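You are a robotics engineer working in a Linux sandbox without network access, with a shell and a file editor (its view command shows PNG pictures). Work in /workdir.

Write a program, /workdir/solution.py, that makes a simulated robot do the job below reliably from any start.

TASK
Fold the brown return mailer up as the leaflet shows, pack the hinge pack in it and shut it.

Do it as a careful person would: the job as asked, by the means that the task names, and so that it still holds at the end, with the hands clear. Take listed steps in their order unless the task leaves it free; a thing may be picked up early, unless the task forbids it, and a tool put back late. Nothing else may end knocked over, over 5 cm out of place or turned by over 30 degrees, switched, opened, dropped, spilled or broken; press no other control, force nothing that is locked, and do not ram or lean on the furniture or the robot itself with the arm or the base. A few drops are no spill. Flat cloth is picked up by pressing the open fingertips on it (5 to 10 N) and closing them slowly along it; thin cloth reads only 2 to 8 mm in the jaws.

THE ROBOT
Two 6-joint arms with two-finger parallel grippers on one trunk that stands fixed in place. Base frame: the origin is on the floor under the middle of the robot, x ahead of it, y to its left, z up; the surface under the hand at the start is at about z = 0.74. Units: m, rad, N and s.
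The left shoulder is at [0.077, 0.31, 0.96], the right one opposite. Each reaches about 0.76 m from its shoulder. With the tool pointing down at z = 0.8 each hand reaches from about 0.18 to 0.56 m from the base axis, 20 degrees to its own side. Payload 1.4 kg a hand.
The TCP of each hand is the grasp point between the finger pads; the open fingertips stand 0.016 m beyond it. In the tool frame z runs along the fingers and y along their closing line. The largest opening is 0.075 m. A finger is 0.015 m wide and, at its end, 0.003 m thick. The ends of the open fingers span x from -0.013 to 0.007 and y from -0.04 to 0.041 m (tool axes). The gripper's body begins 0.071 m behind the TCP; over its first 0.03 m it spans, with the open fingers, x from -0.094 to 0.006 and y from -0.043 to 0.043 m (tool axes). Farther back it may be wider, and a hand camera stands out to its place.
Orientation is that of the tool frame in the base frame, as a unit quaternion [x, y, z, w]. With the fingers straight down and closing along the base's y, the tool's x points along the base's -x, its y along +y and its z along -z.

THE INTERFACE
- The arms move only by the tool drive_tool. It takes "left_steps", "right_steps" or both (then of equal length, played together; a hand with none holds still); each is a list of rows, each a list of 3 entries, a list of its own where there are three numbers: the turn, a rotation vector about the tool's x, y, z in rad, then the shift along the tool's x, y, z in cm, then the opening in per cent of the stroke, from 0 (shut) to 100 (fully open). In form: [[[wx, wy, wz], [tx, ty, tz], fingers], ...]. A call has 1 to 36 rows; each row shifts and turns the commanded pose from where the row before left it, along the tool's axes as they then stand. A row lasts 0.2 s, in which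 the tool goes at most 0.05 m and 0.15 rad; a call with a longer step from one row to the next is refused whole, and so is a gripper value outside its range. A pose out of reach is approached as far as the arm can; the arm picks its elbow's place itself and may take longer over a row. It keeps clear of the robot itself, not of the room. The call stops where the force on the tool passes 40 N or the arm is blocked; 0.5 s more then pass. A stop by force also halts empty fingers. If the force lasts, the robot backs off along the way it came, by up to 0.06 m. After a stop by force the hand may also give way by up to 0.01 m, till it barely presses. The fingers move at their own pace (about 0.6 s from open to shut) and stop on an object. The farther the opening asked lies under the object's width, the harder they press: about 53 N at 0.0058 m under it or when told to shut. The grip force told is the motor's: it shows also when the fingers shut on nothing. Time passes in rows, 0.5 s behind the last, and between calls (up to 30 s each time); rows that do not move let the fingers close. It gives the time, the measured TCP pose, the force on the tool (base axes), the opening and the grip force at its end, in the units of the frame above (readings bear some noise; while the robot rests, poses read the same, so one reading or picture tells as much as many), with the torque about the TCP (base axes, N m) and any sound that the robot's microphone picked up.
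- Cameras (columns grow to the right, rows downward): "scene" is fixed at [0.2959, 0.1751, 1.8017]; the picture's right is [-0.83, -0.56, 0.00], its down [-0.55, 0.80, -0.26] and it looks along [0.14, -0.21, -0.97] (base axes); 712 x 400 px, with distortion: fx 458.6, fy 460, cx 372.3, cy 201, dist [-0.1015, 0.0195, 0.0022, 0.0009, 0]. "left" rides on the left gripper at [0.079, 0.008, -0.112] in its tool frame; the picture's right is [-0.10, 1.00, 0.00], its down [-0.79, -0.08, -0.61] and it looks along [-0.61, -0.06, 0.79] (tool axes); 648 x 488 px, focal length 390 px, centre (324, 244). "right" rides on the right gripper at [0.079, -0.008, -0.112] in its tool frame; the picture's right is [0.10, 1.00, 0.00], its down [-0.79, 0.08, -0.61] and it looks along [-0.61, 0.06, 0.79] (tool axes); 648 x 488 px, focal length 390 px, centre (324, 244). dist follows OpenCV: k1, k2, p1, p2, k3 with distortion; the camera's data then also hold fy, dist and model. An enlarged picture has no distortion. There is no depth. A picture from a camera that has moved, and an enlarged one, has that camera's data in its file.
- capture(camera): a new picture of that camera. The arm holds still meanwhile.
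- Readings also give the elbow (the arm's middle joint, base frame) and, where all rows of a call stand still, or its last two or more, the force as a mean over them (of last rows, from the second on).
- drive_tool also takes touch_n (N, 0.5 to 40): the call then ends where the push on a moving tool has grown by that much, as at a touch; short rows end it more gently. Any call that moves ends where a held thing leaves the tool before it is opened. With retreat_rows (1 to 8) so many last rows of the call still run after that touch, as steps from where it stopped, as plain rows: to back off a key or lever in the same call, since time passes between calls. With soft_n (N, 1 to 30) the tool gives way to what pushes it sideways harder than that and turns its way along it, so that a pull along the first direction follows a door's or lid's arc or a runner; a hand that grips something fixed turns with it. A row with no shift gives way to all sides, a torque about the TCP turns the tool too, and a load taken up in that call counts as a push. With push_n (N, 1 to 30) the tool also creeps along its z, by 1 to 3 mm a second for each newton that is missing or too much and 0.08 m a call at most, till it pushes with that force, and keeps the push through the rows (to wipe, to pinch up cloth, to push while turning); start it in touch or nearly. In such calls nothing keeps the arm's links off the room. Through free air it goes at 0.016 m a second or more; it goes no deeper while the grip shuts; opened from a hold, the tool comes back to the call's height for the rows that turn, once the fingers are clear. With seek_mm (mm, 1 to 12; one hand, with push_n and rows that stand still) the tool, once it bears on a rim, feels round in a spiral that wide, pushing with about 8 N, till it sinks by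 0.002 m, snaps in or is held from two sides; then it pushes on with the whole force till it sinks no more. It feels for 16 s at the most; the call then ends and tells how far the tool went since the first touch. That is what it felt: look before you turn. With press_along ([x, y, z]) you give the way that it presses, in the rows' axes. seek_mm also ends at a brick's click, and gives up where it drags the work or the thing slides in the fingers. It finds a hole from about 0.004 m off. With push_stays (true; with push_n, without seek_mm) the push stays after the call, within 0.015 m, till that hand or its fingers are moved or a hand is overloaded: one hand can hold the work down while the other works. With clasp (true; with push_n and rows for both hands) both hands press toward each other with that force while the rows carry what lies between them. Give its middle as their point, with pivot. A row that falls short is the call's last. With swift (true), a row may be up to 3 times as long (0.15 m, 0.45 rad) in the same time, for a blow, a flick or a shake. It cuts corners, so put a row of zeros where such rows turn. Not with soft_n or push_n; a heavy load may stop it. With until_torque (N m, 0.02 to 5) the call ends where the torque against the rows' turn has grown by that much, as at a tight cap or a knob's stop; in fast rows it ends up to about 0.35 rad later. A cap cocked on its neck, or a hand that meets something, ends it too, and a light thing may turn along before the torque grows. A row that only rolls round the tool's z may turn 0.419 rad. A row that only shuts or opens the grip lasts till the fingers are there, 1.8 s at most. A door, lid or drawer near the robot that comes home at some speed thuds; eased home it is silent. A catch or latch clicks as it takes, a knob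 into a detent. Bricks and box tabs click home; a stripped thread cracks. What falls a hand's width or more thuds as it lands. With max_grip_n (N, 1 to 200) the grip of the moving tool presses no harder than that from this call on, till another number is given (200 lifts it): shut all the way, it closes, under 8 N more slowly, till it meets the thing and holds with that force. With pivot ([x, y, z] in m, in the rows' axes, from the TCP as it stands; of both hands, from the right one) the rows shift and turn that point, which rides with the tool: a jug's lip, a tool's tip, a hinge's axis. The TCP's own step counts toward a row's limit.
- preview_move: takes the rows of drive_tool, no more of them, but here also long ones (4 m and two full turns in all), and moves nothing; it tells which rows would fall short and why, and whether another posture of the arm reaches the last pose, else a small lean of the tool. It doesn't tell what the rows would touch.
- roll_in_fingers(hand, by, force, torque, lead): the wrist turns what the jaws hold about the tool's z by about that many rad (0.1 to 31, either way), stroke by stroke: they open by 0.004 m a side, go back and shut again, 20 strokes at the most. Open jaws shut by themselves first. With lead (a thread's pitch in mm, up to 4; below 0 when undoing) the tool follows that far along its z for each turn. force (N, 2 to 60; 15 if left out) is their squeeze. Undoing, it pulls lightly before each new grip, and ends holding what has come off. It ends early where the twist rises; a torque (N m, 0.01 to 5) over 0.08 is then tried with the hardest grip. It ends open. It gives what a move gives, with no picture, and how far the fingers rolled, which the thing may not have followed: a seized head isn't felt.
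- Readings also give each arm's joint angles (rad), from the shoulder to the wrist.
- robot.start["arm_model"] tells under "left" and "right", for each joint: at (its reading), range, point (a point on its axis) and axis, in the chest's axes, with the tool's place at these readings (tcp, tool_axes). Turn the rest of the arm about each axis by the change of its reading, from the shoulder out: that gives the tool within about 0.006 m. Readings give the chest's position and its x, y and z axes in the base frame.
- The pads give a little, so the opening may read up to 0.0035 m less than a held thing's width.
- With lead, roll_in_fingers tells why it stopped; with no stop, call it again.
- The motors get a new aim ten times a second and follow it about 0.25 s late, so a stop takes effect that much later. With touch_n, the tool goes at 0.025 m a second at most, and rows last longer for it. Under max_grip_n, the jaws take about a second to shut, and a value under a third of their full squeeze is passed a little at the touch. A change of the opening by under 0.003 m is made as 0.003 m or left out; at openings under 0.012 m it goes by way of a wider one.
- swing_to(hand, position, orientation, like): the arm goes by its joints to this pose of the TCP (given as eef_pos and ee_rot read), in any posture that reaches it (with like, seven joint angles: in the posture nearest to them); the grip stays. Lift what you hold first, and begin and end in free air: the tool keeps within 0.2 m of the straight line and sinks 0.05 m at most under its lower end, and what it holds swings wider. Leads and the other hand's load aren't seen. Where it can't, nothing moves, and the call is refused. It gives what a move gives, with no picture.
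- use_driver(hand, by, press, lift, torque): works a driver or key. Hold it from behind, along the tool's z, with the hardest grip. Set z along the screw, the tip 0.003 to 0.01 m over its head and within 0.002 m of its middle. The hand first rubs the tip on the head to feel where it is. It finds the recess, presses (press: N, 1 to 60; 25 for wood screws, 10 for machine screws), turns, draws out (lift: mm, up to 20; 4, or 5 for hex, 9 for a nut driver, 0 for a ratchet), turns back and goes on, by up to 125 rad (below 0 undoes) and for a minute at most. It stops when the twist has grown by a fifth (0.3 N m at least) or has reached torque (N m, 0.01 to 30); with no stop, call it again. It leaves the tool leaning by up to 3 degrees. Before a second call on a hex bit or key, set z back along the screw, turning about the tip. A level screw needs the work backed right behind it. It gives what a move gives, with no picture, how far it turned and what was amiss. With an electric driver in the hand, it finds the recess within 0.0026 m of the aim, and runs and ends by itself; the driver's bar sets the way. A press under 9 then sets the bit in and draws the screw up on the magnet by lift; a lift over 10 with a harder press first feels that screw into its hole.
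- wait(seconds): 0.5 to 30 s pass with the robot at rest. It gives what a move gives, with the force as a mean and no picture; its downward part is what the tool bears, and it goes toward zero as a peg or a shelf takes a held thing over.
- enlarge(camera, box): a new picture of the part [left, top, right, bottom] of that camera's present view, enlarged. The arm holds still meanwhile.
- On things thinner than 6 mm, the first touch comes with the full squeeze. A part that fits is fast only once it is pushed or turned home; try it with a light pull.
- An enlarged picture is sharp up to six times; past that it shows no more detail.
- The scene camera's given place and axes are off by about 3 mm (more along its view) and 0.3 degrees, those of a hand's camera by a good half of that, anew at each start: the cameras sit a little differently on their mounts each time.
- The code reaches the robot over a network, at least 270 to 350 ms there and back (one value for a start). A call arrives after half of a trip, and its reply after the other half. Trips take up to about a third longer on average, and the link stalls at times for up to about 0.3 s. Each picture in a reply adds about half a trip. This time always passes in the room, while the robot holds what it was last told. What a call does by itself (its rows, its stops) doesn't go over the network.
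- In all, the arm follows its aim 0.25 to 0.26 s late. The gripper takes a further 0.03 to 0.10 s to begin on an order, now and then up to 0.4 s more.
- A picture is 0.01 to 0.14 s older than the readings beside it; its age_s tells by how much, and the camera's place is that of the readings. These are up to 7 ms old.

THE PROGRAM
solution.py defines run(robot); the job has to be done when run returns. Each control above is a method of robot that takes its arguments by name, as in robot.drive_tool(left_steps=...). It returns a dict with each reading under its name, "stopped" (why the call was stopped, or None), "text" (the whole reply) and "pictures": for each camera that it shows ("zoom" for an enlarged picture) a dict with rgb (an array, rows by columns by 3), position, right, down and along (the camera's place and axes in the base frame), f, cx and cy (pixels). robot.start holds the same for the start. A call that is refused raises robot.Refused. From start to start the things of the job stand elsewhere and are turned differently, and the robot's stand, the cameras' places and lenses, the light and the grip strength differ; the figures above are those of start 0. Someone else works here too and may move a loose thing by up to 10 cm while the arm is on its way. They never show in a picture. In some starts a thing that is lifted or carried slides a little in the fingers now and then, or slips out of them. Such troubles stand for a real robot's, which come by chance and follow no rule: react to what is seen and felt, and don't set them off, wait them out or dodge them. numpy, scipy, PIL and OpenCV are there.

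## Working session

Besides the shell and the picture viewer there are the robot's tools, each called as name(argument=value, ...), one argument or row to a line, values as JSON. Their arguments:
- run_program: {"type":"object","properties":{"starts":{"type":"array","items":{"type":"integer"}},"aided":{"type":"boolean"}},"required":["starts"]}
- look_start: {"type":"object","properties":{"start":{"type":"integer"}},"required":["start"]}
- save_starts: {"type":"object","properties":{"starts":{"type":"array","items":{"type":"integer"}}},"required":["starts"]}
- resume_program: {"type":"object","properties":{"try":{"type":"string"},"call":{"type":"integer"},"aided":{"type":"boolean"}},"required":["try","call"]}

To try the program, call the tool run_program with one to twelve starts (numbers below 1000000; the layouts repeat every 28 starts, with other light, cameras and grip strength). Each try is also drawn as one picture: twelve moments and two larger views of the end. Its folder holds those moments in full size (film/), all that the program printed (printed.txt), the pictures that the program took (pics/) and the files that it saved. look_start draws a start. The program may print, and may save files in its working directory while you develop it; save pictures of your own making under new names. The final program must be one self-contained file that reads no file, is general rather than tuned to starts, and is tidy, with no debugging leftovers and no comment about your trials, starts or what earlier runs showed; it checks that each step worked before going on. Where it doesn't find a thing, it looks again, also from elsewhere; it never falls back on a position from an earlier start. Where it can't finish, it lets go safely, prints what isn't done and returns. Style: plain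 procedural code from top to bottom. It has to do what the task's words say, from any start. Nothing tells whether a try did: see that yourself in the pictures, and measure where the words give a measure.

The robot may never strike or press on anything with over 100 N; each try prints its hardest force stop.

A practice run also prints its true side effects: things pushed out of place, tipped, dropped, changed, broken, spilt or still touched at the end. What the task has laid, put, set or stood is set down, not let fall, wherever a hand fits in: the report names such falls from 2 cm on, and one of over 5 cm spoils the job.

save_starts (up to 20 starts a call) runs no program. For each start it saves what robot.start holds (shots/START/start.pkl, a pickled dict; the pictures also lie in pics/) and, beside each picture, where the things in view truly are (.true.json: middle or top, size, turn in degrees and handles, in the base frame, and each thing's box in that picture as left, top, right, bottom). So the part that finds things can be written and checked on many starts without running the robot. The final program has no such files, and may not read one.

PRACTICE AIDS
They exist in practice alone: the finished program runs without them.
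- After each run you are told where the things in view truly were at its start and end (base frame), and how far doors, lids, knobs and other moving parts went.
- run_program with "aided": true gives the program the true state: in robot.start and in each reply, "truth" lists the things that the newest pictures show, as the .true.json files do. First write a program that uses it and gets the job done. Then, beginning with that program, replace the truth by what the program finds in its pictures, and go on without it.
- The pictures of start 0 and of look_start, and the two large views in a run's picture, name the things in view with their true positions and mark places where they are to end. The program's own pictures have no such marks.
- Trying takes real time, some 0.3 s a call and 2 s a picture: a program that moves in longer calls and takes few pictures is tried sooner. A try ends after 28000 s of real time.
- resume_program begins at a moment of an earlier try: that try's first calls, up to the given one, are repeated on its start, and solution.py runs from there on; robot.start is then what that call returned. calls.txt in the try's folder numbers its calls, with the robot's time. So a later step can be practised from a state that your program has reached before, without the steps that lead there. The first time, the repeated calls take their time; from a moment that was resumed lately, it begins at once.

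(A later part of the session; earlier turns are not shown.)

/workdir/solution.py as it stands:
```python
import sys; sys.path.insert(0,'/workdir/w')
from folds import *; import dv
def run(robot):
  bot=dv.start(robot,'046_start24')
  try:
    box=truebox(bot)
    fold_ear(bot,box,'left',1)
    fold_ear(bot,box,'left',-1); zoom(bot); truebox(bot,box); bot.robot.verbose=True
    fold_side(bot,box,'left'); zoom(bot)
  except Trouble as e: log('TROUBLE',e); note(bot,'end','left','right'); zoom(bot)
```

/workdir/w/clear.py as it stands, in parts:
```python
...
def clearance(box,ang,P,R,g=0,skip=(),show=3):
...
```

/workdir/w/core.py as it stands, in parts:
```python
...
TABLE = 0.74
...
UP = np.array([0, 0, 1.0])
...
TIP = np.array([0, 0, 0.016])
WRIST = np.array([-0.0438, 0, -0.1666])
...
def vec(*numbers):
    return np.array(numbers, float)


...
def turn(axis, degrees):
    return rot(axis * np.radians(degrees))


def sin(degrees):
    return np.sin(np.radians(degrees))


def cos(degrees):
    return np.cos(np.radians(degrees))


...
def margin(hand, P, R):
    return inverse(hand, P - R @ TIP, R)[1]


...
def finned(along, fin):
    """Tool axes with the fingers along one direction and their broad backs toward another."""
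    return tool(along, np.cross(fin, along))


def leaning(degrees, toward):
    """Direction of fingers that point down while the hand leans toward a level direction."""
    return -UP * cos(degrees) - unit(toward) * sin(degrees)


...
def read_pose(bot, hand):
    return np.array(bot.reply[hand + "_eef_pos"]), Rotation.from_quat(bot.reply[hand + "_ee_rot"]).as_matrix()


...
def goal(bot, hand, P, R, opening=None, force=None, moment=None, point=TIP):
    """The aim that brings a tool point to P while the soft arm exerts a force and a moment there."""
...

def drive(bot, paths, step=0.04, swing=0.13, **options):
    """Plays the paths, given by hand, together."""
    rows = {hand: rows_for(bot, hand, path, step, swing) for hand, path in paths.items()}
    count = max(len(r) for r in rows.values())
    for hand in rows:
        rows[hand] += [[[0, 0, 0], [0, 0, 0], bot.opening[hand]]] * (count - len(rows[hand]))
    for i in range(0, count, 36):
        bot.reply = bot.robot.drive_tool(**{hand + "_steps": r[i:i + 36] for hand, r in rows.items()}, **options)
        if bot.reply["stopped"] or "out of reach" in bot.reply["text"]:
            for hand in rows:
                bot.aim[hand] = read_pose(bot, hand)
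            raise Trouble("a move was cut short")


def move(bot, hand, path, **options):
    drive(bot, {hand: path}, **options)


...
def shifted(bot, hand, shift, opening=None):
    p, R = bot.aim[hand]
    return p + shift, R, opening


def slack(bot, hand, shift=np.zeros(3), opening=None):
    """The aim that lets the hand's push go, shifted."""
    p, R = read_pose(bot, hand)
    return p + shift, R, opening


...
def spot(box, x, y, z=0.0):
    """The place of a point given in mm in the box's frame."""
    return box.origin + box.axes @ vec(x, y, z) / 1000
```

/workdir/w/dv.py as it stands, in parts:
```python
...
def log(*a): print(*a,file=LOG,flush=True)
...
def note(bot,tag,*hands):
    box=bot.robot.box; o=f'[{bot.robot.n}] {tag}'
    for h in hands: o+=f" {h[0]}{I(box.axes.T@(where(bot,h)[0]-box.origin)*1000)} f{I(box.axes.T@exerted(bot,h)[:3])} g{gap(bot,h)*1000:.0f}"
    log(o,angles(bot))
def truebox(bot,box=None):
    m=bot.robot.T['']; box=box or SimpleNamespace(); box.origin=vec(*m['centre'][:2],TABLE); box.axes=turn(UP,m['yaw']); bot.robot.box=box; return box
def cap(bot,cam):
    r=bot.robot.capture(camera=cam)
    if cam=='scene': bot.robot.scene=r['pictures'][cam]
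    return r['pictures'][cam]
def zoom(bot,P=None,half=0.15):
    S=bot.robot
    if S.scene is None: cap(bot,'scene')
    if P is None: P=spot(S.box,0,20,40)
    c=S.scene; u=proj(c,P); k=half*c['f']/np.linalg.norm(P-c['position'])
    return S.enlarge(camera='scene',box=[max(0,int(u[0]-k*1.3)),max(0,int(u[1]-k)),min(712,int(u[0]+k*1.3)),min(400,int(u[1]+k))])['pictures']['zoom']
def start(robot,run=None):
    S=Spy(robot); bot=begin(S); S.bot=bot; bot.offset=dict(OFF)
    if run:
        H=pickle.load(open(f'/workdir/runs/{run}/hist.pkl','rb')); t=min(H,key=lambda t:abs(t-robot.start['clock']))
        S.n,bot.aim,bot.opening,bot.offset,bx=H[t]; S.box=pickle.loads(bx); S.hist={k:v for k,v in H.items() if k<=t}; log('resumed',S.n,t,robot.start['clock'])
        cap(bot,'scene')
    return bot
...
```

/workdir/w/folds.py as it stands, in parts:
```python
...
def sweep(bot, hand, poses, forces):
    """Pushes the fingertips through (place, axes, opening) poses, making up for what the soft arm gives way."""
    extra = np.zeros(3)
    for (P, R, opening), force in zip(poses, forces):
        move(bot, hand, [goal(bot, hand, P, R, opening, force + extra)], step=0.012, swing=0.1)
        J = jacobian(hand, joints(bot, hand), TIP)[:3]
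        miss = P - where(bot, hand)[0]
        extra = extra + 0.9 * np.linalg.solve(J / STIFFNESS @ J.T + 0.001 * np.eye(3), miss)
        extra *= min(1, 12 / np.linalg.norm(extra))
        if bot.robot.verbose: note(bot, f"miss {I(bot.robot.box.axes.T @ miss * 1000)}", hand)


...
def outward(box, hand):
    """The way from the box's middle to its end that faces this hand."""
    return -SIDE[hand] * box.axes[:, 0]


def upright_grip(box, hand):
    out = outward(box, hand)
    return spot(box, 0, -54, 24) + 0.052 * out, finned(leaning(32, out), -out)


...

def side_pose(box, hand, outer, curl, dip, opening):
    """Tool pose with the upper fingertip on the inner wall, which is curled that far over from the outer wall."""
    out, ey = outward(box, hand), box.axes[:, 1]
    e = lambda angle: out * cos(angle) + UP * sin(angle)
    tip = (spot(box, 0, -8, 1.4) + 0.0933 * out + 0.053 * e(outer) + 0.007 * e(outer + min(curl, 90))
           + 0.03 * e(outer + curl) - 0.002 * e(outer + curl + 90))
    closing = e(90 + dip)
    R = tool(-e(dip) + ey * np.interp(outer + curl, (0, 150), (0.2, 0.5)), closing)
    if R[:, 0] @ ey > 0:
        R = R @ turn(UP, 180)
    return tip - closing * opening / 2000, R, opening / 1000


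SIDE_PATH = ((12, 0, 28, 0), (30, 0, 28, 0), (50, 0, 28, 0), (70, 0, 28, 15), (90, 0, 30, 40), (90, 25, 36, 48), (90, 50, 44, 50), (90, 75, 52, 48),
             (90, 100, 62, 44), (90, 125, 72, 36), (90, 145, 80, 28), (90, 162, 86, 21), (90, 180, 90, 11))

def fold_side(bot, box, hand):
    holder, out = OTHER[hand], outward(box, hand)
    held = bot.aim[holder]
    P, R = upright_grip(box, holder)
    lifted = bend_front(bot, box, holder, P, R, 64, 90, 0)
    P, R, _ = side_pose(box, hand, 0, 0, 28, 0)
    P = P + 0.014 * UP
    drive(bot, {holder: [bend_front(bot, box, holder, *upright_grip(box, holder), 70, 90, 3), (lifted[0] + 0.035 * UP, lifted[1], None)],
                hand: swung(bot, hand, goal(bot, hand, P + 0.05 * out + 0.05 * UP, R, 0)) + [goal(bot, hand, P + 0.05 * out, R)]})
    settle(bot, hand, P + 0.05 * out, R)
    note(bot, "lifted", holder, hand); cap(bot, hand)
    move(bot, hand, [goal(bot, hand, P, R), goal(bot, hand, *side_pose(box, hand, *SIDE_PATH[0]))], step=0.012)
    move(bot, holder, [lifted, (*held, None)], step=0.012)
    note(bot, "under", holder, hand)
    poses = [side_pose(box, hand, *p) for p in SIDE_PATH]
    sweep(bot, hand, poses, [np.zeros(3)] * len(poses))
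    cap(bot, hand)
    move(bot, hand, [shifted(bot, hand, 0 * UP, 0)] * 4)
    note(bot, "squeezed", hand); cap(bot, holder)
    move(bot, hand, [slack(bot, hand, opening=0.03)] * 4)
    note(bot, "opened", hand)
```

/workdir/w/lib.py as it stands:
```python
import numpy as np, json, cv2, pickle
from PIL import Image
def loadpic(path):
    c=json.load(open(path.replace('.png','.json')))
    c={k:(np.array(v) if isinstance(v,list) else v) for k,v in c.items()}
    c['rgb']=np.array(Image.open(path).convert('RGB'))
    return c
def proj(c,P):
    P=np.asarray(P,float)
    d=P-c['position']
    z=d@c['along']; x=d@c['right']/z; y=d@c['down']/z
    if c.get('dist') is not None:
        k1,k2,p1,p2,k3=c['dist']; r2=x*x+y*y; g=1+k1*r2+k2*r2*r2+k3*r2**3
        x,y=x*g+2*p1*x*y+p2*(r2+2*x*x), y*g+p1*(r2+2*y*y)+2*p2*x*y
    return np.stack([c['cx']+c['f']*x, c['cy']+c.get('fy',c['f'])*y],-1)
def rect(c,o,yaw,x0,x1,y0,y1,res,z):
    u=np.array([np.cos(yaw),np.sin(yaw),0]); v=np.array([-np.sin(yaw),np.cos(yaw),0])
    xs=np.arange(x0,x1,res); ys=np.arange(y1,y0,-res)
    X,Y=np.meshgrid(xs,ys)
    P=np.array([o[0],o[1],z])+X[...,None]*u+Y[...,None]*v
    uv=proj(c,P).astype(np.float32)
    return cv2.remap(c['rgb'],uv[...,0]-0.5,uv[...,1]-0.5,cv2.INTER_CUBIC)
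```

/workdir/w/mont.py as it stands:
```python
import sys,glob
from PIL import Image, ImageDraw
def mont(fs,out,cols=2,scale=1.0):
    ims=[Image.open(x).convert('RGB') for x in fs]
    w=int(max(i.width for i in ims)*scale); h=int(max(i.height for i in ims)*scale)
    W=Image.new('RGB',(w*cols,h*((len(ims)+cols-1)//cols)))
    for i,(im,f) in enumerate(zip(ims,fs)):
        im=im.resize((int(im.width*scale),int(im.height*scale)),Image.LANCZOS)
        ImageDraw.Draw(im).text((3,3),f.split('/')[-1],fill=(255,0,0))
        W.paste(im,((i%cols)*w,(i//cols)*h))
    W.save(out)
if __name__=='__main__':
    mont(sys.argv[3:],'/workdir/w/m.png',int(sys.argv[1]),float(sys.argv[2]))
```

```bash
cd /workdir; sed -n '68,84p' runs/046_start24/calls.txt | cut -c1-100; python3 - <<'E'
s=open('/workdir/w/dv.py').read()
s=s.replace("def start(robot,run=None):","def start(robot,run=None,call=None):").replace("log('resumed',S.n,t,robot.start['clock'])","S.n=call or S.n; log('resumed',S.n,t,robot.start['clock'])")
open('/workdir/w/dv.py','w').write(s)
E
python3 w/mont.py 2 1 runs/047_start24/pics/*zoom.png runs/047_start24/pics/*left.png
```

```text
68 183.7 s drive_tool
69 185.3 s drive_tool
70 189.7 s drive_tool
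71 190.0 s capture
72 190.5 s capture
73 196.3 s drive_tool
74 197.3 s drive_tool
75 198.4 s drive_tool
76 200.0 s drive_tool
77 202.2 s drive_tool
78 202.6 s capture
79 205.3 s drive_tool
80 209.6 s drive_tool
81 210.6 s drive_tool
82 211.6 s drive_tool
83 213.1 s drive_tool
84 214.7 s drive_tool
```

View /workdir/w/m.png

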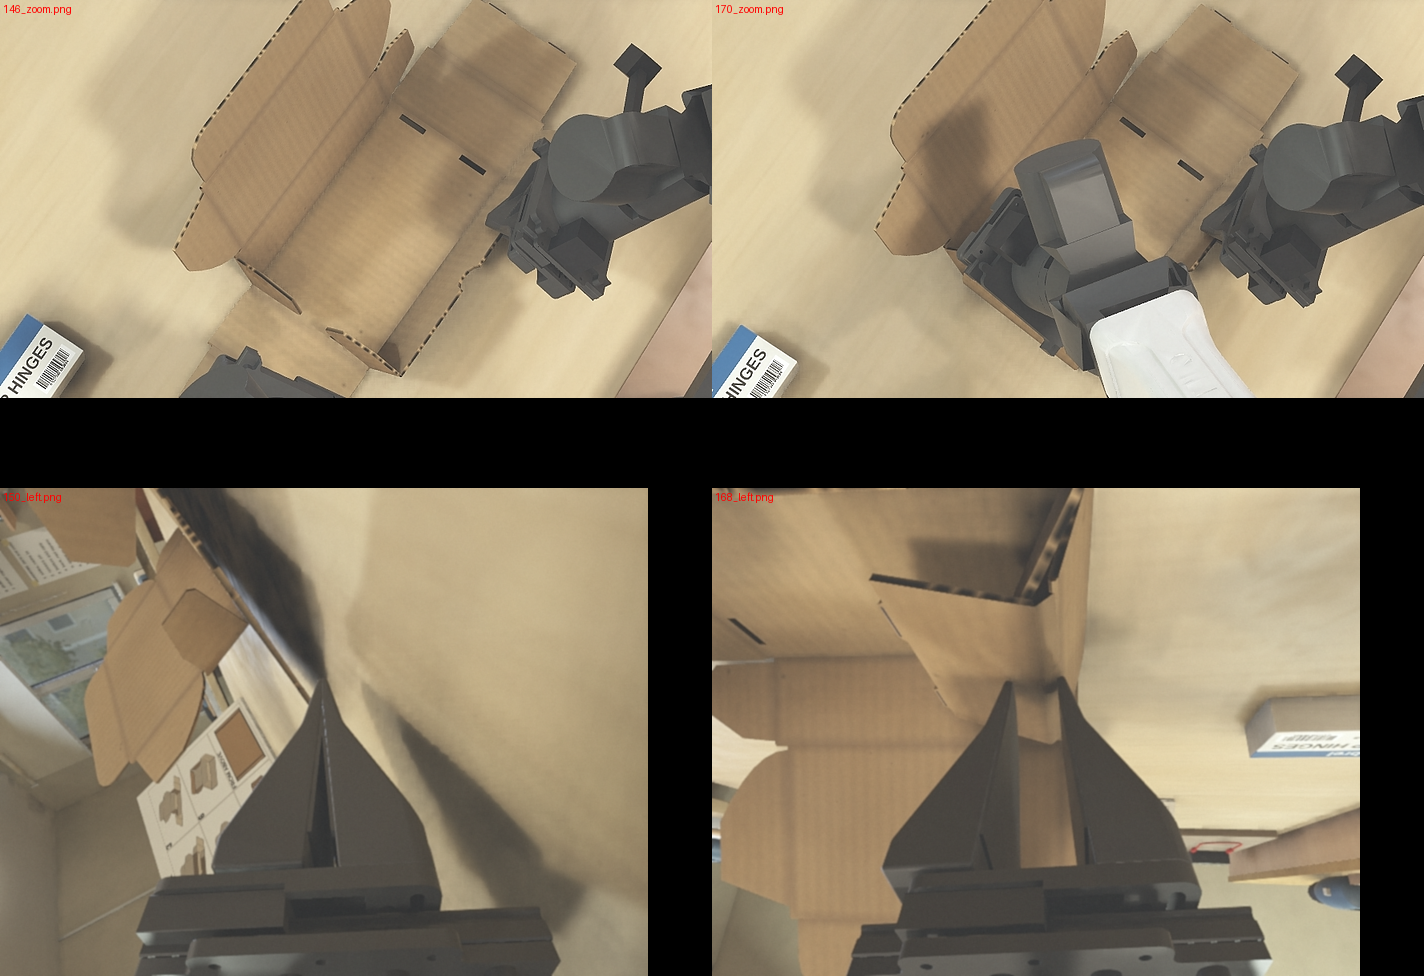

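```bash
cd /workdir; sed -i "s/dv.start(robot,'046_start24')/dv.start(robot,'046_start24',79)/" solution.py; sed -i 's/; cap(bot, hand)$//; /^    cap(bot, hand)$/d; s/; cap(bot, holder)$//' w/folds.py
```

```text
(no output)
```

resume_program(
  try="046_start24",
  call=79,
  aided=true,
)

```text
start 24: the program ran to its end; ended at 285 s after 48 calls; force stops 0; side effects: mailer front is still touched; mailer left side is still touched; mailer left inner is still touched; picture: runs/048_start24/film.png
truly, at the start (base frame, m): brown return mailer middle [0.449, -0.07, 0.741], turned 175.0 degrees; hinge pack middle [0.574, 0.25, 0.753], turned -89.0 degrees; brown return mailer inside top [0.448, -0.074, 0.743], turned 175.0 degrees; brown return mailer right back ear middle [0.328, -0.138, 0.741], turned to 0.0 degrees (shut 90.0, open 0.0); brown return mailer right lid wing middle [0.333, -0.221, 0.741], turned to 0.0 degrees (shut 90.0, open 0.0); brown return mailer right wall top middle [0.3, -0.056, 0.741], turned to 0.0 degrees (shut 90.0, open 0.0); brown return mailer right outer wall middle [0.329, -0.059, 0.741], turned to -0.0 degrees (shut 90.0, open 0.0); brown return mailer right inner wall middle [0.27, -0.053, 0.741], turned to 0.0 degrees (shut 90.0, open 0.0); brown return mailer back wall middle [0.441, -0.151, 0.741], turned to -0.0 degrees (shut 90.0, open 0.0); brown return mailer lid middle [0.434, -0.229, 0.741], turned to -0.0 degrees (shut 90.0, open 0.0); brown return mailer right front ear middle [0.343, 0.019, 0.741], turned to -0.0 degrees (shut 90.0, open 0.0); brown return mailer tuck flap middle [0.427, -0.304, 0.741], turned to -0.0 degrees (shut 90.0, open 0.0); brown return mailer front wall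 middle [0.456, 0.01, 0.741], turned to 0.0 degrees (shut 90.0, open 0.0); brown return mailer left lid wing middle [0.534, -0.24, 0.741], turned to 0.0 degrees (shut 90.0, open 0.0); brown return mailer left back ear middle [0.554, -0.16, 0.741], turned to 0.0 degrees (shut 90.0, open 0.0); brown return mailer left outer wall middle [0.568, -0.082, 0.741], turned to -0.0 degrees (shut 90.0, open 0.0)
truly, at the end (base frame, m): brown return mailer middle [0.413, -0.006, 0.742], turned -94.0 degrees; hinge pack middle [0.574, 0.25, 0.753], turned -89.0 degrees; brown return mailer inside top [0.417, -0.006, 0.743], turned -94.0 degrees; brown return mailer left wall top middle [0.419, 0.086, 0.798], turned to 37.7 degrees (shut 90.0, open 0.0); brown return mailer left inner wall middle [0.418, 0.069, 0.779], turned to 106.6 degrees (shut 90.0, open 0.0); brown return mailer left outer wall middle [0.419, 0.088, 0.768], turned to 89.2 degrees (shut 90.0, open 0.0); brown return mailer left front ear middle [0.388, 0.085, 0.768], turned to 93.3 degrees (shut 90.0, open 0.0); brown return mailer left back ear middle [0.458, 0.082, 0.773], turned to 89.6 degrees (shut 90.0, open 0.0); brown return mailer right front ear middle [0.352, -0.115, 0.767], turned to 0.0 degrees (shut 90.0, open 0.0); brown return mailer front wall middle [0.359, -0.002, 0.768], turned to 87.6 degrees (shut 90.0, open 0.0); brown return mailer right outer wall middle [0.406, -0.125, 0.742], turned to 0.2 degrees (shut 90.0, open 0.0); brown return mailer left lid wing middle [0.505, 0.09, 0.843], turned to 0.6 degrees (shut 90.0, open 0.0); brown return mailer back wall middle [0.475, -0.009, 0.767], turned to 72.8 degrees (shut 90.0, open 0.0); brown return mailer right back ear middle [0.472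, -0.123, 0.764], turned to -10.0 degrees (shut 90.0, open 0.0); brown return mailer lid middle [0.499, -0.011, 0.842], turned to -0.2 degrees (shut 90.0, open 0.0); brown return mailer right inner wall middle [0.402, -0.184, 0.742], turned to 0.0 degrees (shut 90.0, open 0.0)
truly, parts that move: brown return mailer right back ear turns from 90 (shut) to 0 (open) degrees: 0 at the start, -10.1 to 0 on the way, -10 at the end; brown return mailer right lid wing turns from 90 (shut) to 0 (open) degrees: 0 at the start, 0 to 1.3 on the way, 1.2 at the end; brown return mailer right wall top turns from 90 (shut) to 0 (open) degrees: 0 at the start, 0 to 0.1 on the way, 0.1 at the end; brown return mailer right outer wall turns from 90 (shut) to 0 (open) degrees: -0 at the start, -0 to 0.3 on the way, 0.2 at the end; brown return mailer right inner wall turns from 90 (shut) to 0 (open) degrees: 0 at the start, 0 to 0 on the way, 0 at the end; brown return mailer back wall turns from 90 (shut) to 0 (open) degrees: -0 at the start, -0 to 87 on the way, 72.8 at the end; brown return mailer lid turns from 90 (shut) to 0 (open) degrees: -0 at the start, -0.2 to -0 on the way, -0.2 at the end; brown return mailer right front ear turns from 90 (shut) to 0 (open) degrees: -0 at the start, -0 to -0 on the way, 0 at the end
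```

```bash
cd /workdir; w/L
```

```text
resumed 79 205.3 205.3
[83] by the ear l(-127 97 22) f(1 34 -1) g0 B=74 F=87 LBE=-10 RBE=-10 |412 1 741 y-92 t0
[95] ear done l(-145 19 75) f(1 12 2) g0 B=71 F=87 LBE=89 RBE=-10 |412 0 741 y-92 t0
[97] by the ear l(-129 -74 19) f(2 0 0) g0 B=71 F=87 LBE=89 RBE=-10 |412 0 741 y-92 t0
[109] ear done l(-141 -22 76) f(-1 1 1) g0 B=71 F=87 LBE=89 LFE=93 RBE=-10 |412 0 741 y-92 t0
[112] lifted r(53 -66 53) f(1 -0 1) g2 l(-233 -9 13) f(-8 8 -4) g0 B=71 F=48 LBE=89 LFE=93 RBE=-10 |409 -3 758 y-93 t16
[114] under r(57 -57 22) f(-1 4 -12) g2 l(-188 -6 14) f(5 -2 2) g0 B=72 F=88 LBE=89 LFE=93 LIW=4 LOW=8 LWT=5 RBE=-10 |412 -5 741 y-94 t0
[115] miss (6 -2 4) l(-188 -6 14) f(5 -2 2) g0 B=72 F=88 LBE=89 LFE=93 LIW=4 LOW=8 LWT=5 RBE=-10 |412 -5 741 y-94 t0
[116] miss (3 -0 2) l(-175 -8 42) f(4 -1 2) g0 B=72 F=88 LBE=89 LFE=93 LIW=8 LOW=21 LWT=9 RBE=-10 |412 -5 742 y-93 t0
[117] miss (0 1 0) l(-153 -9 69) f(4 -1 3) g0 B=72 F=88 LBE=89 LFE=93 LIW=8 LOW=42 LWT=8 RBE=-10 |412 -5 741 y-93 t0
[118] miss (-1 0 -3) l(-129 -8 81) f(4 -2 2) g15 B=72 F=88 LBE=89 LFE=93 LIW=7 LOW=62 LWT=8 RBE=-10 |412 -5 741 y-93 t0
[119] miss (-1 0 -3) l(-104 -8 77) f(3 1 1) g40 B=72 F=88 LBE=89 LFE=93 LIW=7 LOW=81 LWT=8 RBE=-10 |412 -5 741 y-93 t0
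[120] miss (0 -2 -4) l(-94 -6 73) f(3 3 -1) g48 B=72 F=88 LBE=91 LFE=93 LIW=7 LOW=91 LWT=8 RBE=-10 |412 -5 741 y-93 t0
[121] miss (-3 -2 -4) l(-81 -6 66) f(3 3 0) g51 B=72 F=88 LBE=93 LFE=93 LIW=14 LOW=91 LWT=27 RBE=-10 |412 -5 741 y-93 t0
[122] miss (-4 -1 -5) l(-73 -7 56) f(3 3 -1) g48 B=72 F=88 LBE=97 LFE=93 LIW=13 LOW=91 LWT=50 RBE=-10 |412 -5 741 y-93 t0
[123] miss (-4 -2 -7) l(-72 -6 48) f(5 6 -4) g44 B=72 F=88 LBE=101 LFE=94 LIW=20 LOW=91 LWT=64 RBE=-10 |412 -5 741 y-93 t0
[124] miss (-5 -4 -9) l(-73 -4 43) f(4 6 -8) g36 B=72 F=88 LBE=100 LFE=98 LIW=50 LOW=91 LWT=57 RBE=-10 |412 -5 741 y-93 t0
[125] miss (-4 -5 -10) l(-77 -3 38) f(7 9 -10) g26 B=72 F=88 LBE=95 LFE=99 LIW=85 LOW=91 LWT=46 RBE=-10 |412 -5 741 y-93 t0
  [126] !! stopped in row 2 (left hand): the held thing left the tool; the commanded pose is now the measured one
TROUBLE a move was cut short
[126] end l(-80 -1 39) f(0 0 0) g20 r(54 -55 24) f(-1 4 -12) g2 B=73 F=88 LBE=92 LFE=94 LIW=104 LOW=90 LWT=39 RBE=-10 |413 -5 742 y-94 t0
```

```bash
cd /workdir/w; cat > t.py <<'E'
from folds import *; from clear import *
box=SimpleNamespace(origin=vec(0.41,0,TABLE),axes=turn(UP,-90)); h='left'
Ph,Rh=upright_grip(box,'right'); Wh=Ph-Rh@TIP+Rh@WRIST
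def rep(tag,ang,P,R,g,skip): print(tag,'m%.2f w%.0f'%(margin(h,P,R),1000*np.linalg.norm(P-R@TIP+R@WRIST-Wh)),clearance(box,ang,P,R,g,skip))
out=outward(box,h); ey=box.axes[:,1]
for lean,fin,name in ((55,ey,'back'),(70,ey,'back'),(55,UP,'up'),(65,-UP,'down')):
  for a,b in ((60,70),(75,75),(97,93)):
    P=spot(box,0,54,1.4)+0.105*out+0.112*(ey*cos(a)+UP*sin(a))+0.006*ey
    R=finned(leaning(lean,out),fin); rep(f'{lean} {name} {a}',{'front':88,'back':b,'bearL':88,'fearL':88},P,R,0,('wingL',))
E
python3 t.py
```

```text
55 back 60 m0.30 w424 f--wingL:9 f+-wingL:13 f--lid:27
55 back 75 m0.56 w411 f+-wingL:0 f--wingL:0 f--lid:20
55 back 97 m0.58 w394 f+-wingL:0 f--wingL:0 f--lid:20
70 back 60 m0.32 w445 f--wingL:12 f+-wingL:16 f--lid:28
70 back 75 m0.32 w432 f+-wingL:0 f--wingL:0 f--lid:21
70 back 97 m0.32 w415 f+-wingL:0 f--wingL:0 f--lid:21
55 up 60 m0.59 w383 f--wingL:1 f+-wingL:12 f--lid:25
55 up 75 m0.59 w373 f+-wingL:0 f--wingL:0 f--lid:19
55 up 97 m0.60 w359 f+-wingL:0 f--wingL:0 f+-lid:19
65 down 60 m0.40 w440 f+-wingL:7 f--wingL:18 f+-lid:28
65 down 75 m0.40 w429 f+-wingL:0 f--wingL:1 f+-lid:20
65 down 97 m0.40 w416 f+-wingL:0 f--wingL:0 f--lid:20
```

```bash
cd /workdir/w; python3 - <<'E'
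s=open('folds.py').read()
s=s.replace("def side_pose(",'''def right_back(bot, box, hand):
    """Pushes the back wall upright by the lid's wing."""
    out, ey = outward(box, hand), box.axes[:, 1]
    R = finned(leaning(58, out), ey)
    behind = lambda angle, x: goal(bot, hand, spot(box, 0, 60, 1.4) + x * out + 0.112 * UP + 0.112 * ey * cos(angle) / sin(angle), R, 0)
    move(bot, hand, [behind(85, 0.17), behind(60, 0.17), behind(60, 0.105)], step=0.025)
    move(bot, hand, [behind(a, 0.105) for a in (80, 100, 100, 100, 100)], step=0.012)
    note(bot, "righted", hand)
    move(bot, hand, [behind(80, 0.105), behind(75, 0.17)], step=0.02)
    note(bot, "left it", hand)


def side_pose(''')
s=s.replace('''        move(bot, hand, [goal(bot, hand, P, R, opening, force + extra)], step=0.012, swing=0.1)
''','''        move(bot, hand, [goal(bot, hand, P, R, opening, force + extra)], step=0.012, swing=0.1, holding=False)
''')
open('folds.py','w').write(s)
s=open('core.py').read()
s=s.replace("def drive(bot, paths, step=0.04, swing=0.13, **options):","def drive(bot, paths, step=0.04, swing=0.13, holding=True, **options):")
s=s.replace('''                bot.aim[hand] = read_pose(bot, hand)
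            raise''','''                bot.aim[hand] = read_pose(bot, hand)
            if "left the tool" in bot.reply["text"] and not holding:
                return drive(bot, {hand: path[-1:] for hand, path in paths.items()}, step, swing, **options)
            raise''')
open('core.py','w').write(s)
E
cd ..; cat > solution.py <<'E'
import sys; sys.path.insert(0,'/workdir/w')
from folds import *; import dv
def run(robot):
  bot=dv.start(robot,'048_start24',109)
  try:
    box=truebox(bot); right_back(bot,box,'left'); bot.robot.verbose=True
    fold_side(bot,box,'left'); zoom(bot)
  except Trouble as e: log('TROUBLE',e); note(bot,'end','left','right'); zoom(bot)
E
sed -n '108,111p' runs/048_start24/calls.txt
```

```text
108 258.4 s drive_tool
109 259.7 s drive_tool
110 260.0 s enlarge
111 263.0 s drive_tool
```

resume_program(
  try="048_start24",
  call=109,
  aided=true,
)

```text
start 24: the program ran to its end; ended at 261 s after 2 calls; force stops 0; side effects: mailer front is still touched; picture: runs/049_start24/film.png
truly, at the start (base frame, m): brown return mailer middle [0.449, -0.07, 0.741], turned 175.0 degrees; hinge pack middle [0.574, 0.25, 0.753], turned -89.0 degrees; brown return mailer inside top [0.448, -0.074, 0.743], turned 175.0 degrees; brown return mailer right back ear middle [0.328, -0.138, 0.741], turned to 0.0 degrees (shut 90.0, open 0.0); brown return mailer right lid wing middle [0.333, -0.221, 0.741], turned to 0.0 degrees (shut 90.0, open 0.0); brown return mailer right wall top middle [0.3, -0.056, 0.741], turned to 0.0 degrees (shut 90.0, open 0.0); brown return mailer right outer wall middle [0.329, -0.059, 0.741], turned to -0.0 degrees (shut 90.0, open 0.0); brown return mailer right inner wall middle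 [0.27, -0.053, 0.741], turned to 0.0 degrees (shut 90.0, open 0.0); brown return mailer back wall middle [0.441, -0.151, 0.741], turned to -0.0 degrees (shut 90.0, open 0.0); brown return mailer lid middle [0.434, -0.229, 0.741], turned to -0.0 degrees (shut 90.0, open 0.0); brown return mailer right front ear middle [0.343, 0.019, 0.741], turned to -0.0 degrees (shut 90.0, open 0.0); brown return mailer tuck flap middle [0.427, -0.304, 0.741], turned to -0.0 degrees (shut 90.0, open 0.0); brown return mailer front wall middle [0.456, 0.01, 0.741], turned to 0.0 degrees (shut 90.0, open 0.0); brown return mailer left lid wing middle [0.534, -0.24, 0.741], turned to 0.0 degrees (shut 90.0, open 0.0); brown return mailer left back ear middle [0.554, -0.16, 0.741], turned to 0.0 degrees (shut 90.0, open 0.0); brown return mailer left outer wall middle [0.568, -0.082, 0.741], turned to -0.0 degrees (shut 90.0, open 0.0)
truly, at the end (base frame, m): brown return mailer middle [0.412, 0.0, 0.741], turned -92.0 degrees; hinge pack middle [0.574, 0.25, 0.753], turned -89.0 degrees; brown return mailer inside top [0.416, 0.0, 0.743], turned -92.0 degrees; brown return mailer right front ear middle [0.354, -0.112, 0.767], turned to 0.0 degrees (shut 90.0, open 0.0); brown return mailer front wall middle [0.357, 0.002, 0.768], turned to 87.2 degrees (shut 90.0, open 0.0); brown return mailer left front ear middle [0.383, 0.09, 0.768], turned to 93.3 degrees (shut 90.0, open 0.0); brown return mailer right outer wall middle [0.409, -0.12, 0.742], turned to 0.3 degrees (shut 90.0, open 0.0); brown return mailer left wall top middle [0.417, 0.15, 0.742], turned to 0.1 degrees (shut 90.0, open 0.0); brown return mailer left outer wall middle [0.416, 0.12, 0.742], turned to 0.7 degrees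 (shut 90.0, open 0.0); brown return mailer left inner wall middle [0.417, 0.179, 0.743], turned to 0.0 degrees (shut 90.0, open 0.0); brown return mailer left back ear middle [0.455, 0.089, 0.773], turned to 89.0 degrees (shut 90.0, open 0.0); brown return mailer left lid wing middle [0.503, 0.099, 0.842], turned to 0.6 degrees (shut 90.0, open 0.0); brown return mailer back wall middle [0.475, -0.002, 0.767], turned to 71.3 degrees (shut 90.0, open 0.0); brown return mailer right back ear middle [0.475, -0.115, 0.764], turned to -10.0 degrees (shut 90.0, open 0.0); brown return mailer right inner wall middle [0.407, -0.179, 0.742], turned to 0.0 degrees (shut 90.0, open 0.0); brown return mailer right lid wing middle [0.497, -0.104, 0.842], turned to 1.2 degrees (shut 90.0, open 0.0)
truly, parts that move: brown return mailer right back ear turns from 90 (shut) to 0 (open) degrees: 0 at the start, -10.1 to 0 on the way, -10 at the end; brown return mailer right lid wing turns from 90 (shut) to 0 (open) degrees: 0 at the start, 0 to 1.3 on the way, 1.2 at the end; brown return mailer right wall top turns from 90 (shut) to 0 (open) degrees: 0 at the start, 0 to 0.1 on the way, 0.1 at the end; brown return mailer right outer wall turns from 90 (shut) to 0 (open) degrees: -0 at the start, -0 to 0.3 on the way, 0.3 at the end; brown return mailer right inner wall turns from 90 (shut) to 0 (open) degrees: 0 at the start, 0 to 0 on the way, 0 at the end; brown return mailer back wall turns from 90 (shut) to 0 (open) degrees: -0 at the start, -0 to 87 on the way, 71.3 at the end; brown return mailer lid turns from 90 (shut) to 0 (open) degrees: -0 at the start, -0.2 to -0 on the way, -0.2 at the end; brown return mailer right front ear turns from 90 (shut) to 0 (open) degrees: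 -0 at the start, -0 to -0 on the way, 0 at the end
```

```bash
cd /workdir; w/L
```

```text
resumed 109 259.7 259.7
TROUBLE the left hand can't reach [0.543 0.166 0.853] [-0.04  1.45  0.24  1.56  0.56 -0.13] -0.08
[110] end l(-142 -22 76) f(-1 1 1) g0 r(53 -56 22) f(1 0 -11) g2 B=71 F=87 LBE=89 LFE=93 RBE=-10 |412 0 741 y-92 t0
```

```bash
cd /workdir/w; python3 - <<'E'
s=open('folds.py').read()
s=s.replace("R = finned(leaning(58, out), ey)","R = finned(leaning(58, out - 0.25 * ey), ey)").replace("[behind(85, 0.17), behind(60, 0.17), behind(60, 0.105)]","[behind(85, 0.16), behind(62, 0.155), behind(62, 0.108)]").replace("behind(a, 0.105)","behind(a, 0.108)").replace("[behind(80, 0.105), behind(75, 0.17)]","[behind(80, 0.108), behind(75, 0.16)]")
open('folds.py','w').write(s)
E
cat > t.py <<'E'
from folds import *; from clear import *
box=SimpleNamespace(origin=vec(0.415,0,TABLE),axes=turn(UP,-90)); h='left'
out=outward(box,h); ey=box.axes[:,1]; R = finned(leaning(58, out - 0.25 * ey), ey)
for angle,x in ((62,.155),(62,.108),(100,.108)):
    P=spot(box, 0, 60, 1.4) + x * out + 0.112 * UP + 0.112 * ey * cos(angle) / sin(angle); print(margin(h,P,R),clearance(box,{'back':min(93,max(70,angle))},P,R))
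E
python3 t.py
```

```text
0.5604058531578867 f--wingL:30 f+-wingL:32 f--lid:71
0.5983896707214322 f--wingL:7 f+-wingL:8 f--lid:28
0.604741805943153 f+-wingL:0 f--wingL:0 f--lid:24
```

resume_program(
  try="048_start24",
  call=109,
  aided=true,
)

```text
start 24: the program ran to its end; ended at 297 s after 24 calls; force stops 0; side effects: mailer front is still touched; mailer left inner is still touched; picture: runs/050_start24/film.png
truly, at the start (base frame, m): brown return mailer middle [0.449, -0.07, 0.741], turned 175.0 degrees; hinge pack middle [0.574, 0.25, 0.753], turned -89.0 degrees; brown return mailer inside top [0.448, -0.074, 0.743], turned 175.0 degrees; brown return mailer right back ear middle [0.328, -0.138, 0.741], turned to 0.0 degrees (shut 90.0, open 0.0); brown return mailer right lid wing middle [0.333, -0.221, 0.741], turned to 0.0 degrees (shut 90.0, open 0.0); brown return mailer right wall top middle [0.3, -0.056, 0.741], turned to 0.0 degrees (shut 90.0, open 0.0); brown return mailer right outer wall middle [0.329, -0.059, 0.741], turned to -0.0 degrees (shut 90.0, open 0.0); brown return mailer right inner wall middle [0.27, -0.053, 0.741], turned to 0.0 degrees (shut 90.0, open 0.0); brown return mailer back wall middle [0.441, -0.151, 0.741], turned to -0.0 degrees (shut 90.0, open 0.0); brown return mailer lid middle [0.434, -0.229, 0.741], turned to -0.0 degrees (shut 90.0, open 0.0); brown return mailer right front ear middle [0.343, 0.019, 0.741], turned to -0.0 degrees (shut 90.0, open 0.0); brown return mailer tuck flap middle [0.427, -0.304, 0.741], turned to -0.0 degrees (shut 90.0, open 0.0); brown return mailer front wall middle [0.456, 0.01, 0.741], turned to 0.0 degrees (shut 90.0, open 0.0); brown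 return mailer left lid wing middle [0.534, -0.24, 0.741], turned to 0.0 degrees (shut 90.0, open 0.0); brown return mailer left back ear middle [0.554, -0.16, 0.741], turned to 0.0 degrees (shut 90.0, open 0.0); brown return mailer left outer wall middle [0.568, -0.082, 0.741], turned to -0.0 degrees (shut 90.0, open 0.0)
truly, at the end (base frame, m): brown return mailer middle [0.414, -0.005, 0.741], turned -93.0 degrees; hinge pack middle [0.574, 0.25, 0.753], turned -89.0 degrees; brown return mailer inside top [0.418, -0.005, 0.743], turned -93.0 degrees; brown return mailer left wall top middle [0.419, 0.087, 0.795], turned to 89.2 degrees (shut 90.0, open 0.0); brown return mailer left inner wall middle [0.418, 0.068, 0.774], turned to 55.4 degrees (shut 90.0, open 0.0); brown return mailer left outer wall middle [0.419, 0.089, 0.768], turned to 87.9 degrees (shut 90.0, open 0.0); brown return mailer left front ear middle [0.387, 0.087, 0.768], turned to 89.3 degrees (shut 90.0, open 0.0); brown return mailer left back ear middle [0.451, 0.083, 0.769], turned to 89.2 degrees (shut 90.0, open 0.0); brown return mailer right front ear middle [0.352, -0.115, 0.767], turned to 0.0 degrees (shut 90.0, open 0.0); brown return mailer front wall middle [0.359, -0.002, 0.768], turned to 87.8 degrees (shut 90.0, open 0.0); brown return mailer right outer wall middle [0.407, -0.125, 0.742], turned to 0.7 degrees (shut 90.0, open 0.0); brown return mailer left lid wing middle [0.481, 0.093, 0.848], turned to 1.3 degrees (shut 90.0, open 0.0); brown return mailer back wall middle [0.47, -0.008, 0.768], turned to 85.1 degrees (shut 90.0, open 0.0); brown return mailer lid middle [0.476, -0.009, 0.847], turned to 1.0 degrees (shut 90.0, open 0.0); brown return mailer right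 back ear middle [0.467, -0.121, 0.766], turned to -10.0 degrees (shut 90.0, open 0.0); brown return mailer right inner wall middle [0.403, -0.184, 0.743], turned to 0.0 degrees (shut 90.0, open 0.0)
truly, parts that move: brown return mailer right back ear turns from 90 (shut) to 0 (open) degrees: 0 at the start, -10 to 0 on the way, -10 at the end; brown return mailer right lid wing turns from 90 (shut) to 0 (open) degrees: 0 at the start, 0 to 1.2 on the way, 1.2 at the end; brown return mailer right wall top turns from 90 (shut) to 0 (open) degrees: 0 at the start, 0 to 0 on the way, 0 at the end; brown return mailer right outer wall turns from 90 (shut) to 0 (open) degrees: -0 at the start, -0 to 0.7 on the way, 0.7 at the end; brown return mailer right inner wall turns from 90 (shut) to 0 (open) degrees: 0 at the start, 0 to 0 on the way, 0 at the end; brown return mailer back wall turns from 90 (shut) to 0 (open) degrees: -0 at the start, -0 to 92.5 on the way, 85.1 at the end; brown return mailer lid turns from 90 (shut) to 0 (open) degrees: -0 at the start, -0.2 to 4.2 on the way, 1 at the end; brown return mailer right front ear turns from 90 (shut) to 0 (open) degrees: -0 at the start, -0 to -0 on the way, 0 at the end
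```

```bash
cd /workdir; w/L
```

```text
resumed 109 259.7 259.7
[112] righted l(-110 42 115) f(0 4 -0) g0 B=92 F=90 LBE=89 LFE=93 LLW=7 Lid=4 RBE=-10 |412 0 744 y-92 t2
[113] left it l(-159 89 116) f(-4 11 -1) g0 B=87 F=87 LBE=89 LFE=93 RBE=-10 |412 0 741 y-92 t0
[115] lifted r(53 -65 50) f(2 -4 5) g2 l(-234 -7 14) f(-4 6 -3) g0 B=83 F=50 LBE=89 LFE=93 RBE=-10 |410 -4 757 y-93 t14
[117] under r(56 -56 22) f(1 -0 -12) g2 l(-187 -6 15) f(2 1 1) g0 B=82 F=88 LBE=89 LFE=93 LIW=5 LOW=8 LWT=6 RBE=-10 |414 -5 741 y-94 t0
[118] miss (5 -2 3) l(-187 -6 15) f(3 -0 2) g0 B=82 F=88 LBE=89 LFE=93 LIW=5 LOW=8 LWT=6 RBE=-10 |414 -5 741 y-94 t0
[119] miss (3 1 3) l(-175 -9 42) f(4 0 2) g0 B=82 F=88 LBE=89 LFE=93 LIW=8 LOW=21 LWT=10 RBE=-10 |414 -5 742 y-93 t0
[120] miss (-0 3 -0) l(-153 -11 69) f(4 0 0) g0 B=82 F=88 LBE=89 LFE=93 LIW=8 LOW=43 LWT=9 RBE=-10 |414 -5 742 y-93 t0
[121] miss (-2 0 -3) l(-127 -8 81) f(2 -1 1) g15 B=82 F=88 LBE=89 LFE=93 LIW=7 LOW=64 LWT=8 RBE=-10 |414 -5 741 y-93 t0
[122] miss (-0 -0 -2) l(-105 -8 77) f(0 7 0) g40 B=82 F=88 LBE=89 LFE=93 LIW=7 LOW=82 LWT=8 RBE=-10 |414 -5 741 y-93 t0
[123] miss (0 -3 -2) l(-94 -5 71) f(2 1 1) g48 B=82 F=88 LBE=91 LFE=93 LIW=7 LOW=91 LWT=8 RBE=-10 |414 -5 741 y-93 t0
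[124] miss (-0 -4 -5) l(-83 -4 67) f(3 1 -1) g51 B=82 F=88 LBE=91 LFE=93 LIW=13 LOW=91 LWT=24 RBE=-10 |414 -5 741 y-93 t0
[125] miss (-4 -4 -6) l(-73 -4 57) f(3 2 -2) g48 B=82 F=88 LBE=91 LFE=93 LIW=13 LOW=91 LWT=50 RBE=-10 |414 -5 741 y-93 t0
[126] miss (-4 -4 -6) l(-72 -4 47) f(5 8 -2) g44 B=82 F=88 LBE=92 LFE=95 LIW=13 LOW=91 LWT=72 RBE=-10 |414 -5 741 y-93 t0
[127] miss (-4 -5 -8) l(-74 -3 42) f(5 4 -6) g36 B=83 F=88 LBE=92 LFE=94 LIW=20 LOW=91 LWT=84 RBE=-10 |414 -5 741 y-93 t0
[128] miss (-4 -5 -9) l(-77 -3 38) f(8 10 -8) g28 B=84 F=88 LBE=92 LFE=94 LIW=36 LOW=91 LWT=89 RBE=-10 |414 -5 741 y-93 t0
[129] miss (-4 -5 -4) l(-81 -3 30) f(6 7 -7) g19 B=85 F=88 LBE=89 LFE=89 LIW=61 LOW=89 LWT=94 RBE=-10 |414 -5 741 y-93 t0
[130] miss (-7 -5 -5) l(-83 -3 29) f(6 3 -8) g16 B=85 F=88 LBE=89 LFE=89 LIW=68 LOW=89 LWT=93 RBE=-10 |414 -5 741 y-93 t0
[131] squeezed l(-83 -3 29) f(6 3 -8) g16 B=85 F=88 LBE=89 LFE=89 LIW=68 LOW=89 LWT=93 RBE=-10 |414 -5 741 y-93 t0
[132] opened l(-81 -1 30) f(1 -0 -0) g30 B=85 F=88 LBE=89 LFE=89 LIW=55 LOW=88 LWT=89 RBE=-10 |414 -5 741 y-93 t0
```

```bash
cd /workdir/w; python3 - <<'E'
s=open('folds.py').read()
s=s.replace("+ 0.03 * e(outer + curl)","+ np.interp(curl, (0, 140), (0.03, 0.044)) * e(outer + curl)")
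s=s.replace("""(90, 25, 36, 48), (90, 50, 44, 50), (90, 75, 52, 48),
             (90, 100, 62, 44), (90, 125, 72, 36), (90, 145, 80, 28), (90, 162, 86, 21), (90, 180, 90, 11))""","""(90, 25, 36, 50), (90, 50, 44, 56), (90, 75, 52, 58),
             (90, 100, 62, 56), (90, 125, 72, 48), (90, 145, 80, 37), (90, 162, 86, 25), (90, 180, 90, 11))""")
open('folds.py','w').write(s)
E
cd ..; cat > solution.py <<'E'
import sys; sys.path.insert(0,'/workdir/w')
from folds import *; import dv
def run(robot):
  bot=dv.start(robot,'050_start24',122)
  try:
    box=truebox(bot); bot.robot.verbose=True; hand='left'
    poses = [side_pose(box, hand, *p) for p in SIDE_PATH[5:]]
    sweep(bot, hand, poses, [np.zeros(3)] * len(poses))
    move(bot, hand, [shifted(bot, hand, 0 * UP, 0)] * 4,holding=False)
    note(bot, "squeezed", hand); log(bot.reply['left_grip_force'],bot.robot.T['left inner wall']); cap(bot,'right'); cap(bot,'left')
    move(bot, hand, [slack(bot, hand, opening=0.04)] * 4)
    note(bot, "opened", hand)
  except Trouble as e: log('TROUBLE',e); note(bot,'end','left','right'); zoom(bot)
E
```

```text
(no output)
```

resume_program(
  try="050_start24",
  call=122,
  aided=true,
)

```text
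start 24: the program ran to its end; ended at 300 s after 14 calls; force stops 0; side effects: mailer front is still touched; mailer left inner is still touched; picture: runs/051_start24/film.png
truly, at the start (base frame, m): brown return mailer middle [0.449, -0.07, 0.741], turned 175.0 degrees; hinge pack middle [0.574, 0.25, 0.753], turned -89.0 degrees; brown return mailer inside top [0.448, -0.074, 0.743], turned 175.0 degrees; brown return mailer right back ear middle [0.328, -0.138, 0.741], turned to 0.0 degrees (shut 90.0, open 0.0); brown return mailer right lid wing middle [0.333, -0.221, 0.741], turned to 0.0 degrees (shut 90.0, open 0.0); brown return mailer right wall top middle [0.3, -0.056, 0.741], turned to 0.0 degrees (shut 90.0, open 0.0); brown return mailer right outer wall middle [0.329, -0.059, 0.741], turned to -0.0 degrees (shut 90.0, open 0.0); brown return mailer right inner wall middle [0.27, -0.053, 0.741], turned to 0.0 degrees (shut 90.0, open 0.0); brown return mailer back wall middle [0.441, -0.151, 0.741], turned to -0.0 degrees (shut 90.0, open 0.0); brown return mailer lid middle [0.434, -0.229, 0.741], turned to -0.0 degrees (shut 90.0, open 0.0); brown return mailer right front ear middle [0.343, 0.019, 0.741], turned to -0.0 degrees (shut 90.0, open 0.0); brown return mailer tuck flap middle [0.427, -0.304, 0.741], turned to -0.0 degrees (shut 90.0, open 0.0); brown return mailer front wall middle [0.456, 0.01, 0.741], turned to 0.0 degrees (shut 90.0, open 0.0); brown return mailer left lid wing middle [0.534, -0.24, 0.741], turned to 0.0 degrees (shut 90.0, open 0.0); brown return mailer left back ear middle [0.554, -0.16, 0.741], turned to 0.0 degrees (shut 90.0, open 0.0); brown return mailer left outer wall middle [0.568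, -0.082, 0.741], turned to -0.0 degrees (shut 90.0, open 0.0)
truly, at the end (base frame, m): brown return mailer middle [0.414, -0.005, 0.742], turned -93.0 degrees; hinge pack middle [0.574, 0.25, 0.753], turned -89.0 degrees; brown return mailer inside top [0.418, -0.006, 0.743], turned -93.0 degrees; brown return mailer left front ear middle [0.387, 0.086, 0.768], turned to 89.3 degrees (shut 90.0, open 0.0); brown return mailer left outer wall middle [0.419, 0.089, 0.768], turned to 87.7 degrees (shut 90.0, open 0.0); brown return mailer left inner wall middle [0.418, 0.072, 0.774], turned to 88.5 degrees (shut 90.0, open 0.0); brown return mailer left wall top middle [0.419, 0.087, 0.796], turned to 67.5 degrees (shut 90.0, open 0.0); brown return mailer left back ear middle [0.452, 0.083, 0.769], turned to 89.1 degrees (shut 90.0, open 0.0); brown return mailer right front ear middle [0.353, -0.116, 0.767], turned to 0.0 degrees (shut 90.0, open 0.0); brown return mailer front wall middle [0.359, -0.002, 0.768], turned to 87.6 degrees (shut 90.0, open 0.0); brown return mailer right outer wall middle [0.408, -0.125, 0.742], turned to 0.6 degrees (shut 90.0, open 0.0); brown return mailer back wall middle [0.471, -0.008, 0.768], turned to 84.3 degrees (shut 90.0, open 0.0); brown return mailer left lid wing middle [0.483, 0.092, 0.848], turned to 1.3 degrees (shut 90.0, open 0.0); brown return mailer right back ear middle [0.469, -0.121, 0.766], turned to -10.0 degrees (shut 90.0, open 0.0); brown return mailer right inner wall middle [0.405, -0.184, 0.742], turned to 0.0 degrees (shut 90.0, open 0.0); brown return mailer right lid wing middle [0.472, -0.11, 0.848], turned to 1.1 degrees (shut 90.0, open 0.0)
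truly, parts that move: brown return mailer right back ear turns from 90 (shut) to 0 (open) degrees: 0 at the start, -10 to 0 on the way, -10 at the end; brown return mailer right lid wing turns from 90 (shut) to 0 (open) degrees: 0 at the start, 0 to 1.2 on the way, 1.1 at the end; brown return mailer right wall top turns from 90 (shut) to 0 (open) degrees: 0 at the start, 0 to 0 on the way, 0 at the end; brown return mailer right outer wall turns from 90 (shut) to 0 (open) degrees: -0 at the start, -0 to 0.6 on the way, 0.6 at the end; brown return mailer right inner wall turns from 90 (shut) to 0 (open) degrees: 0 at the start, 0 to 0 on the way, 0 at the end; brown return mailer back wall turns from 90 (shut) to 0 (open) degrees: -0 at the start, -0 to 92.5 on the way, 84.3 at the end; brown return mailer lid turns from 90 (shut) to 0 (open) degrees: -0 at the start, -0.2 to 4.2 on the way, 1 at the end; brown return mailer right front ear turns from 90 (shut) to 0 (open) degrees: -0 at the start, -0 to -0 on the way, 0 at the end
```

```bash
cd /workdir; w/L 400
```

```text
resumed 122 282.2 282.2
[124] miss (4 -0 1) l(-98 -8 70) f(3 4 0) g50 B=82 F=88 LBE=91 LFE=93 LIW=8 LOW=91 LWT=10 RBE=-10 |414 -5 741 y-93 t0
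[125] miss (2 -1 0) l(-84 -7 63) f(3 1 -0) g56 B=82 F=88 LBE=91 LFE=93 LIW=13 LOW=91 LWT=33 RBE=-10 |414 -5 741 y-93 t0
[126] miss (-2 -2 -5) l(-72 -6 55) f(3 3 -1) g59 B=82 F=88 LBE=91 LFE=94 LIW=11 LOW=91 LWT=56 RBE=-10 |414 -5 741 y-93 t0
[127] miss (-1 -4 -7) l(-70 -4 43) f(6 8 -4) g56 B=82 F=88 LBE=92 LFE=95 LIW=13 LOW=91 LWT=74 RBE=-10 |414 -5 741 y-93 t0
[128] miss (-1 -6 -8) l(-72 -2 32) f(7 7 -6) g48 B=83 F=88 LBE=92 LFE=95 LIW=26 LOW=91 LWT=86 RBE=-10 |414 -5 741 y-93 t0
[129] miss (-2 -6 -5) l(-76 -2 21) f(5 4 -6) g37 B=84 F=88 LBE=90 LFE=93 LIW=49 LOW=90 LWT=89 RBE=-10 |414 -5 741 y-93 t0
[130] miss (-2 -5 -4) l(-81 -3 16) f(9 7 -6) g26 B=84 F=88 LBE=89 LFE=90 LIW=65 LOW=89 LWT=91 RBE=-10 |414 -5 741 y-93 t0
  [131] !! stopped in row 1 (left hand): the held thing left the tool; the commanded pose is now the measured one
[132] miss (-2 2 5) l(-88 -10 5) f(4 1 -3) g11 B=84 F=88 LBE=90 LFE=90 LIW=108 LOW=90 LWT=70 RBE=-10 |414 -5 742 y-93 t0
[133] squeezed l(-89 -10 5) f(4 1 -3) g8 B=84 F=88 LBE=90 LFE=90 LIW=109 LOW=90 LWT=71 RBE=-10 |414 -5 742 y-93 t0
57.4 {'name': 'brown return mailer left inner wall', 'centre': [0.419, 0.082, 0.771], 'handles': [[0.419, 0.082, 0.752]], 'moves': 'turns', 'axis': [1.0, -0.05, 0.0], 'pivot': [0.419, 0.081, 0.797], 'now': 109.1, 'shut_open': [90.0, 0.0]}
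[136] opened l(-86 -11 5) f(-0 0 1) g40 B=84 F=88 LBE=89 LFE=89 LIW=88 LOW=88 LWT=68 RBE=-10 |414 -5 742 y-93 t0
```

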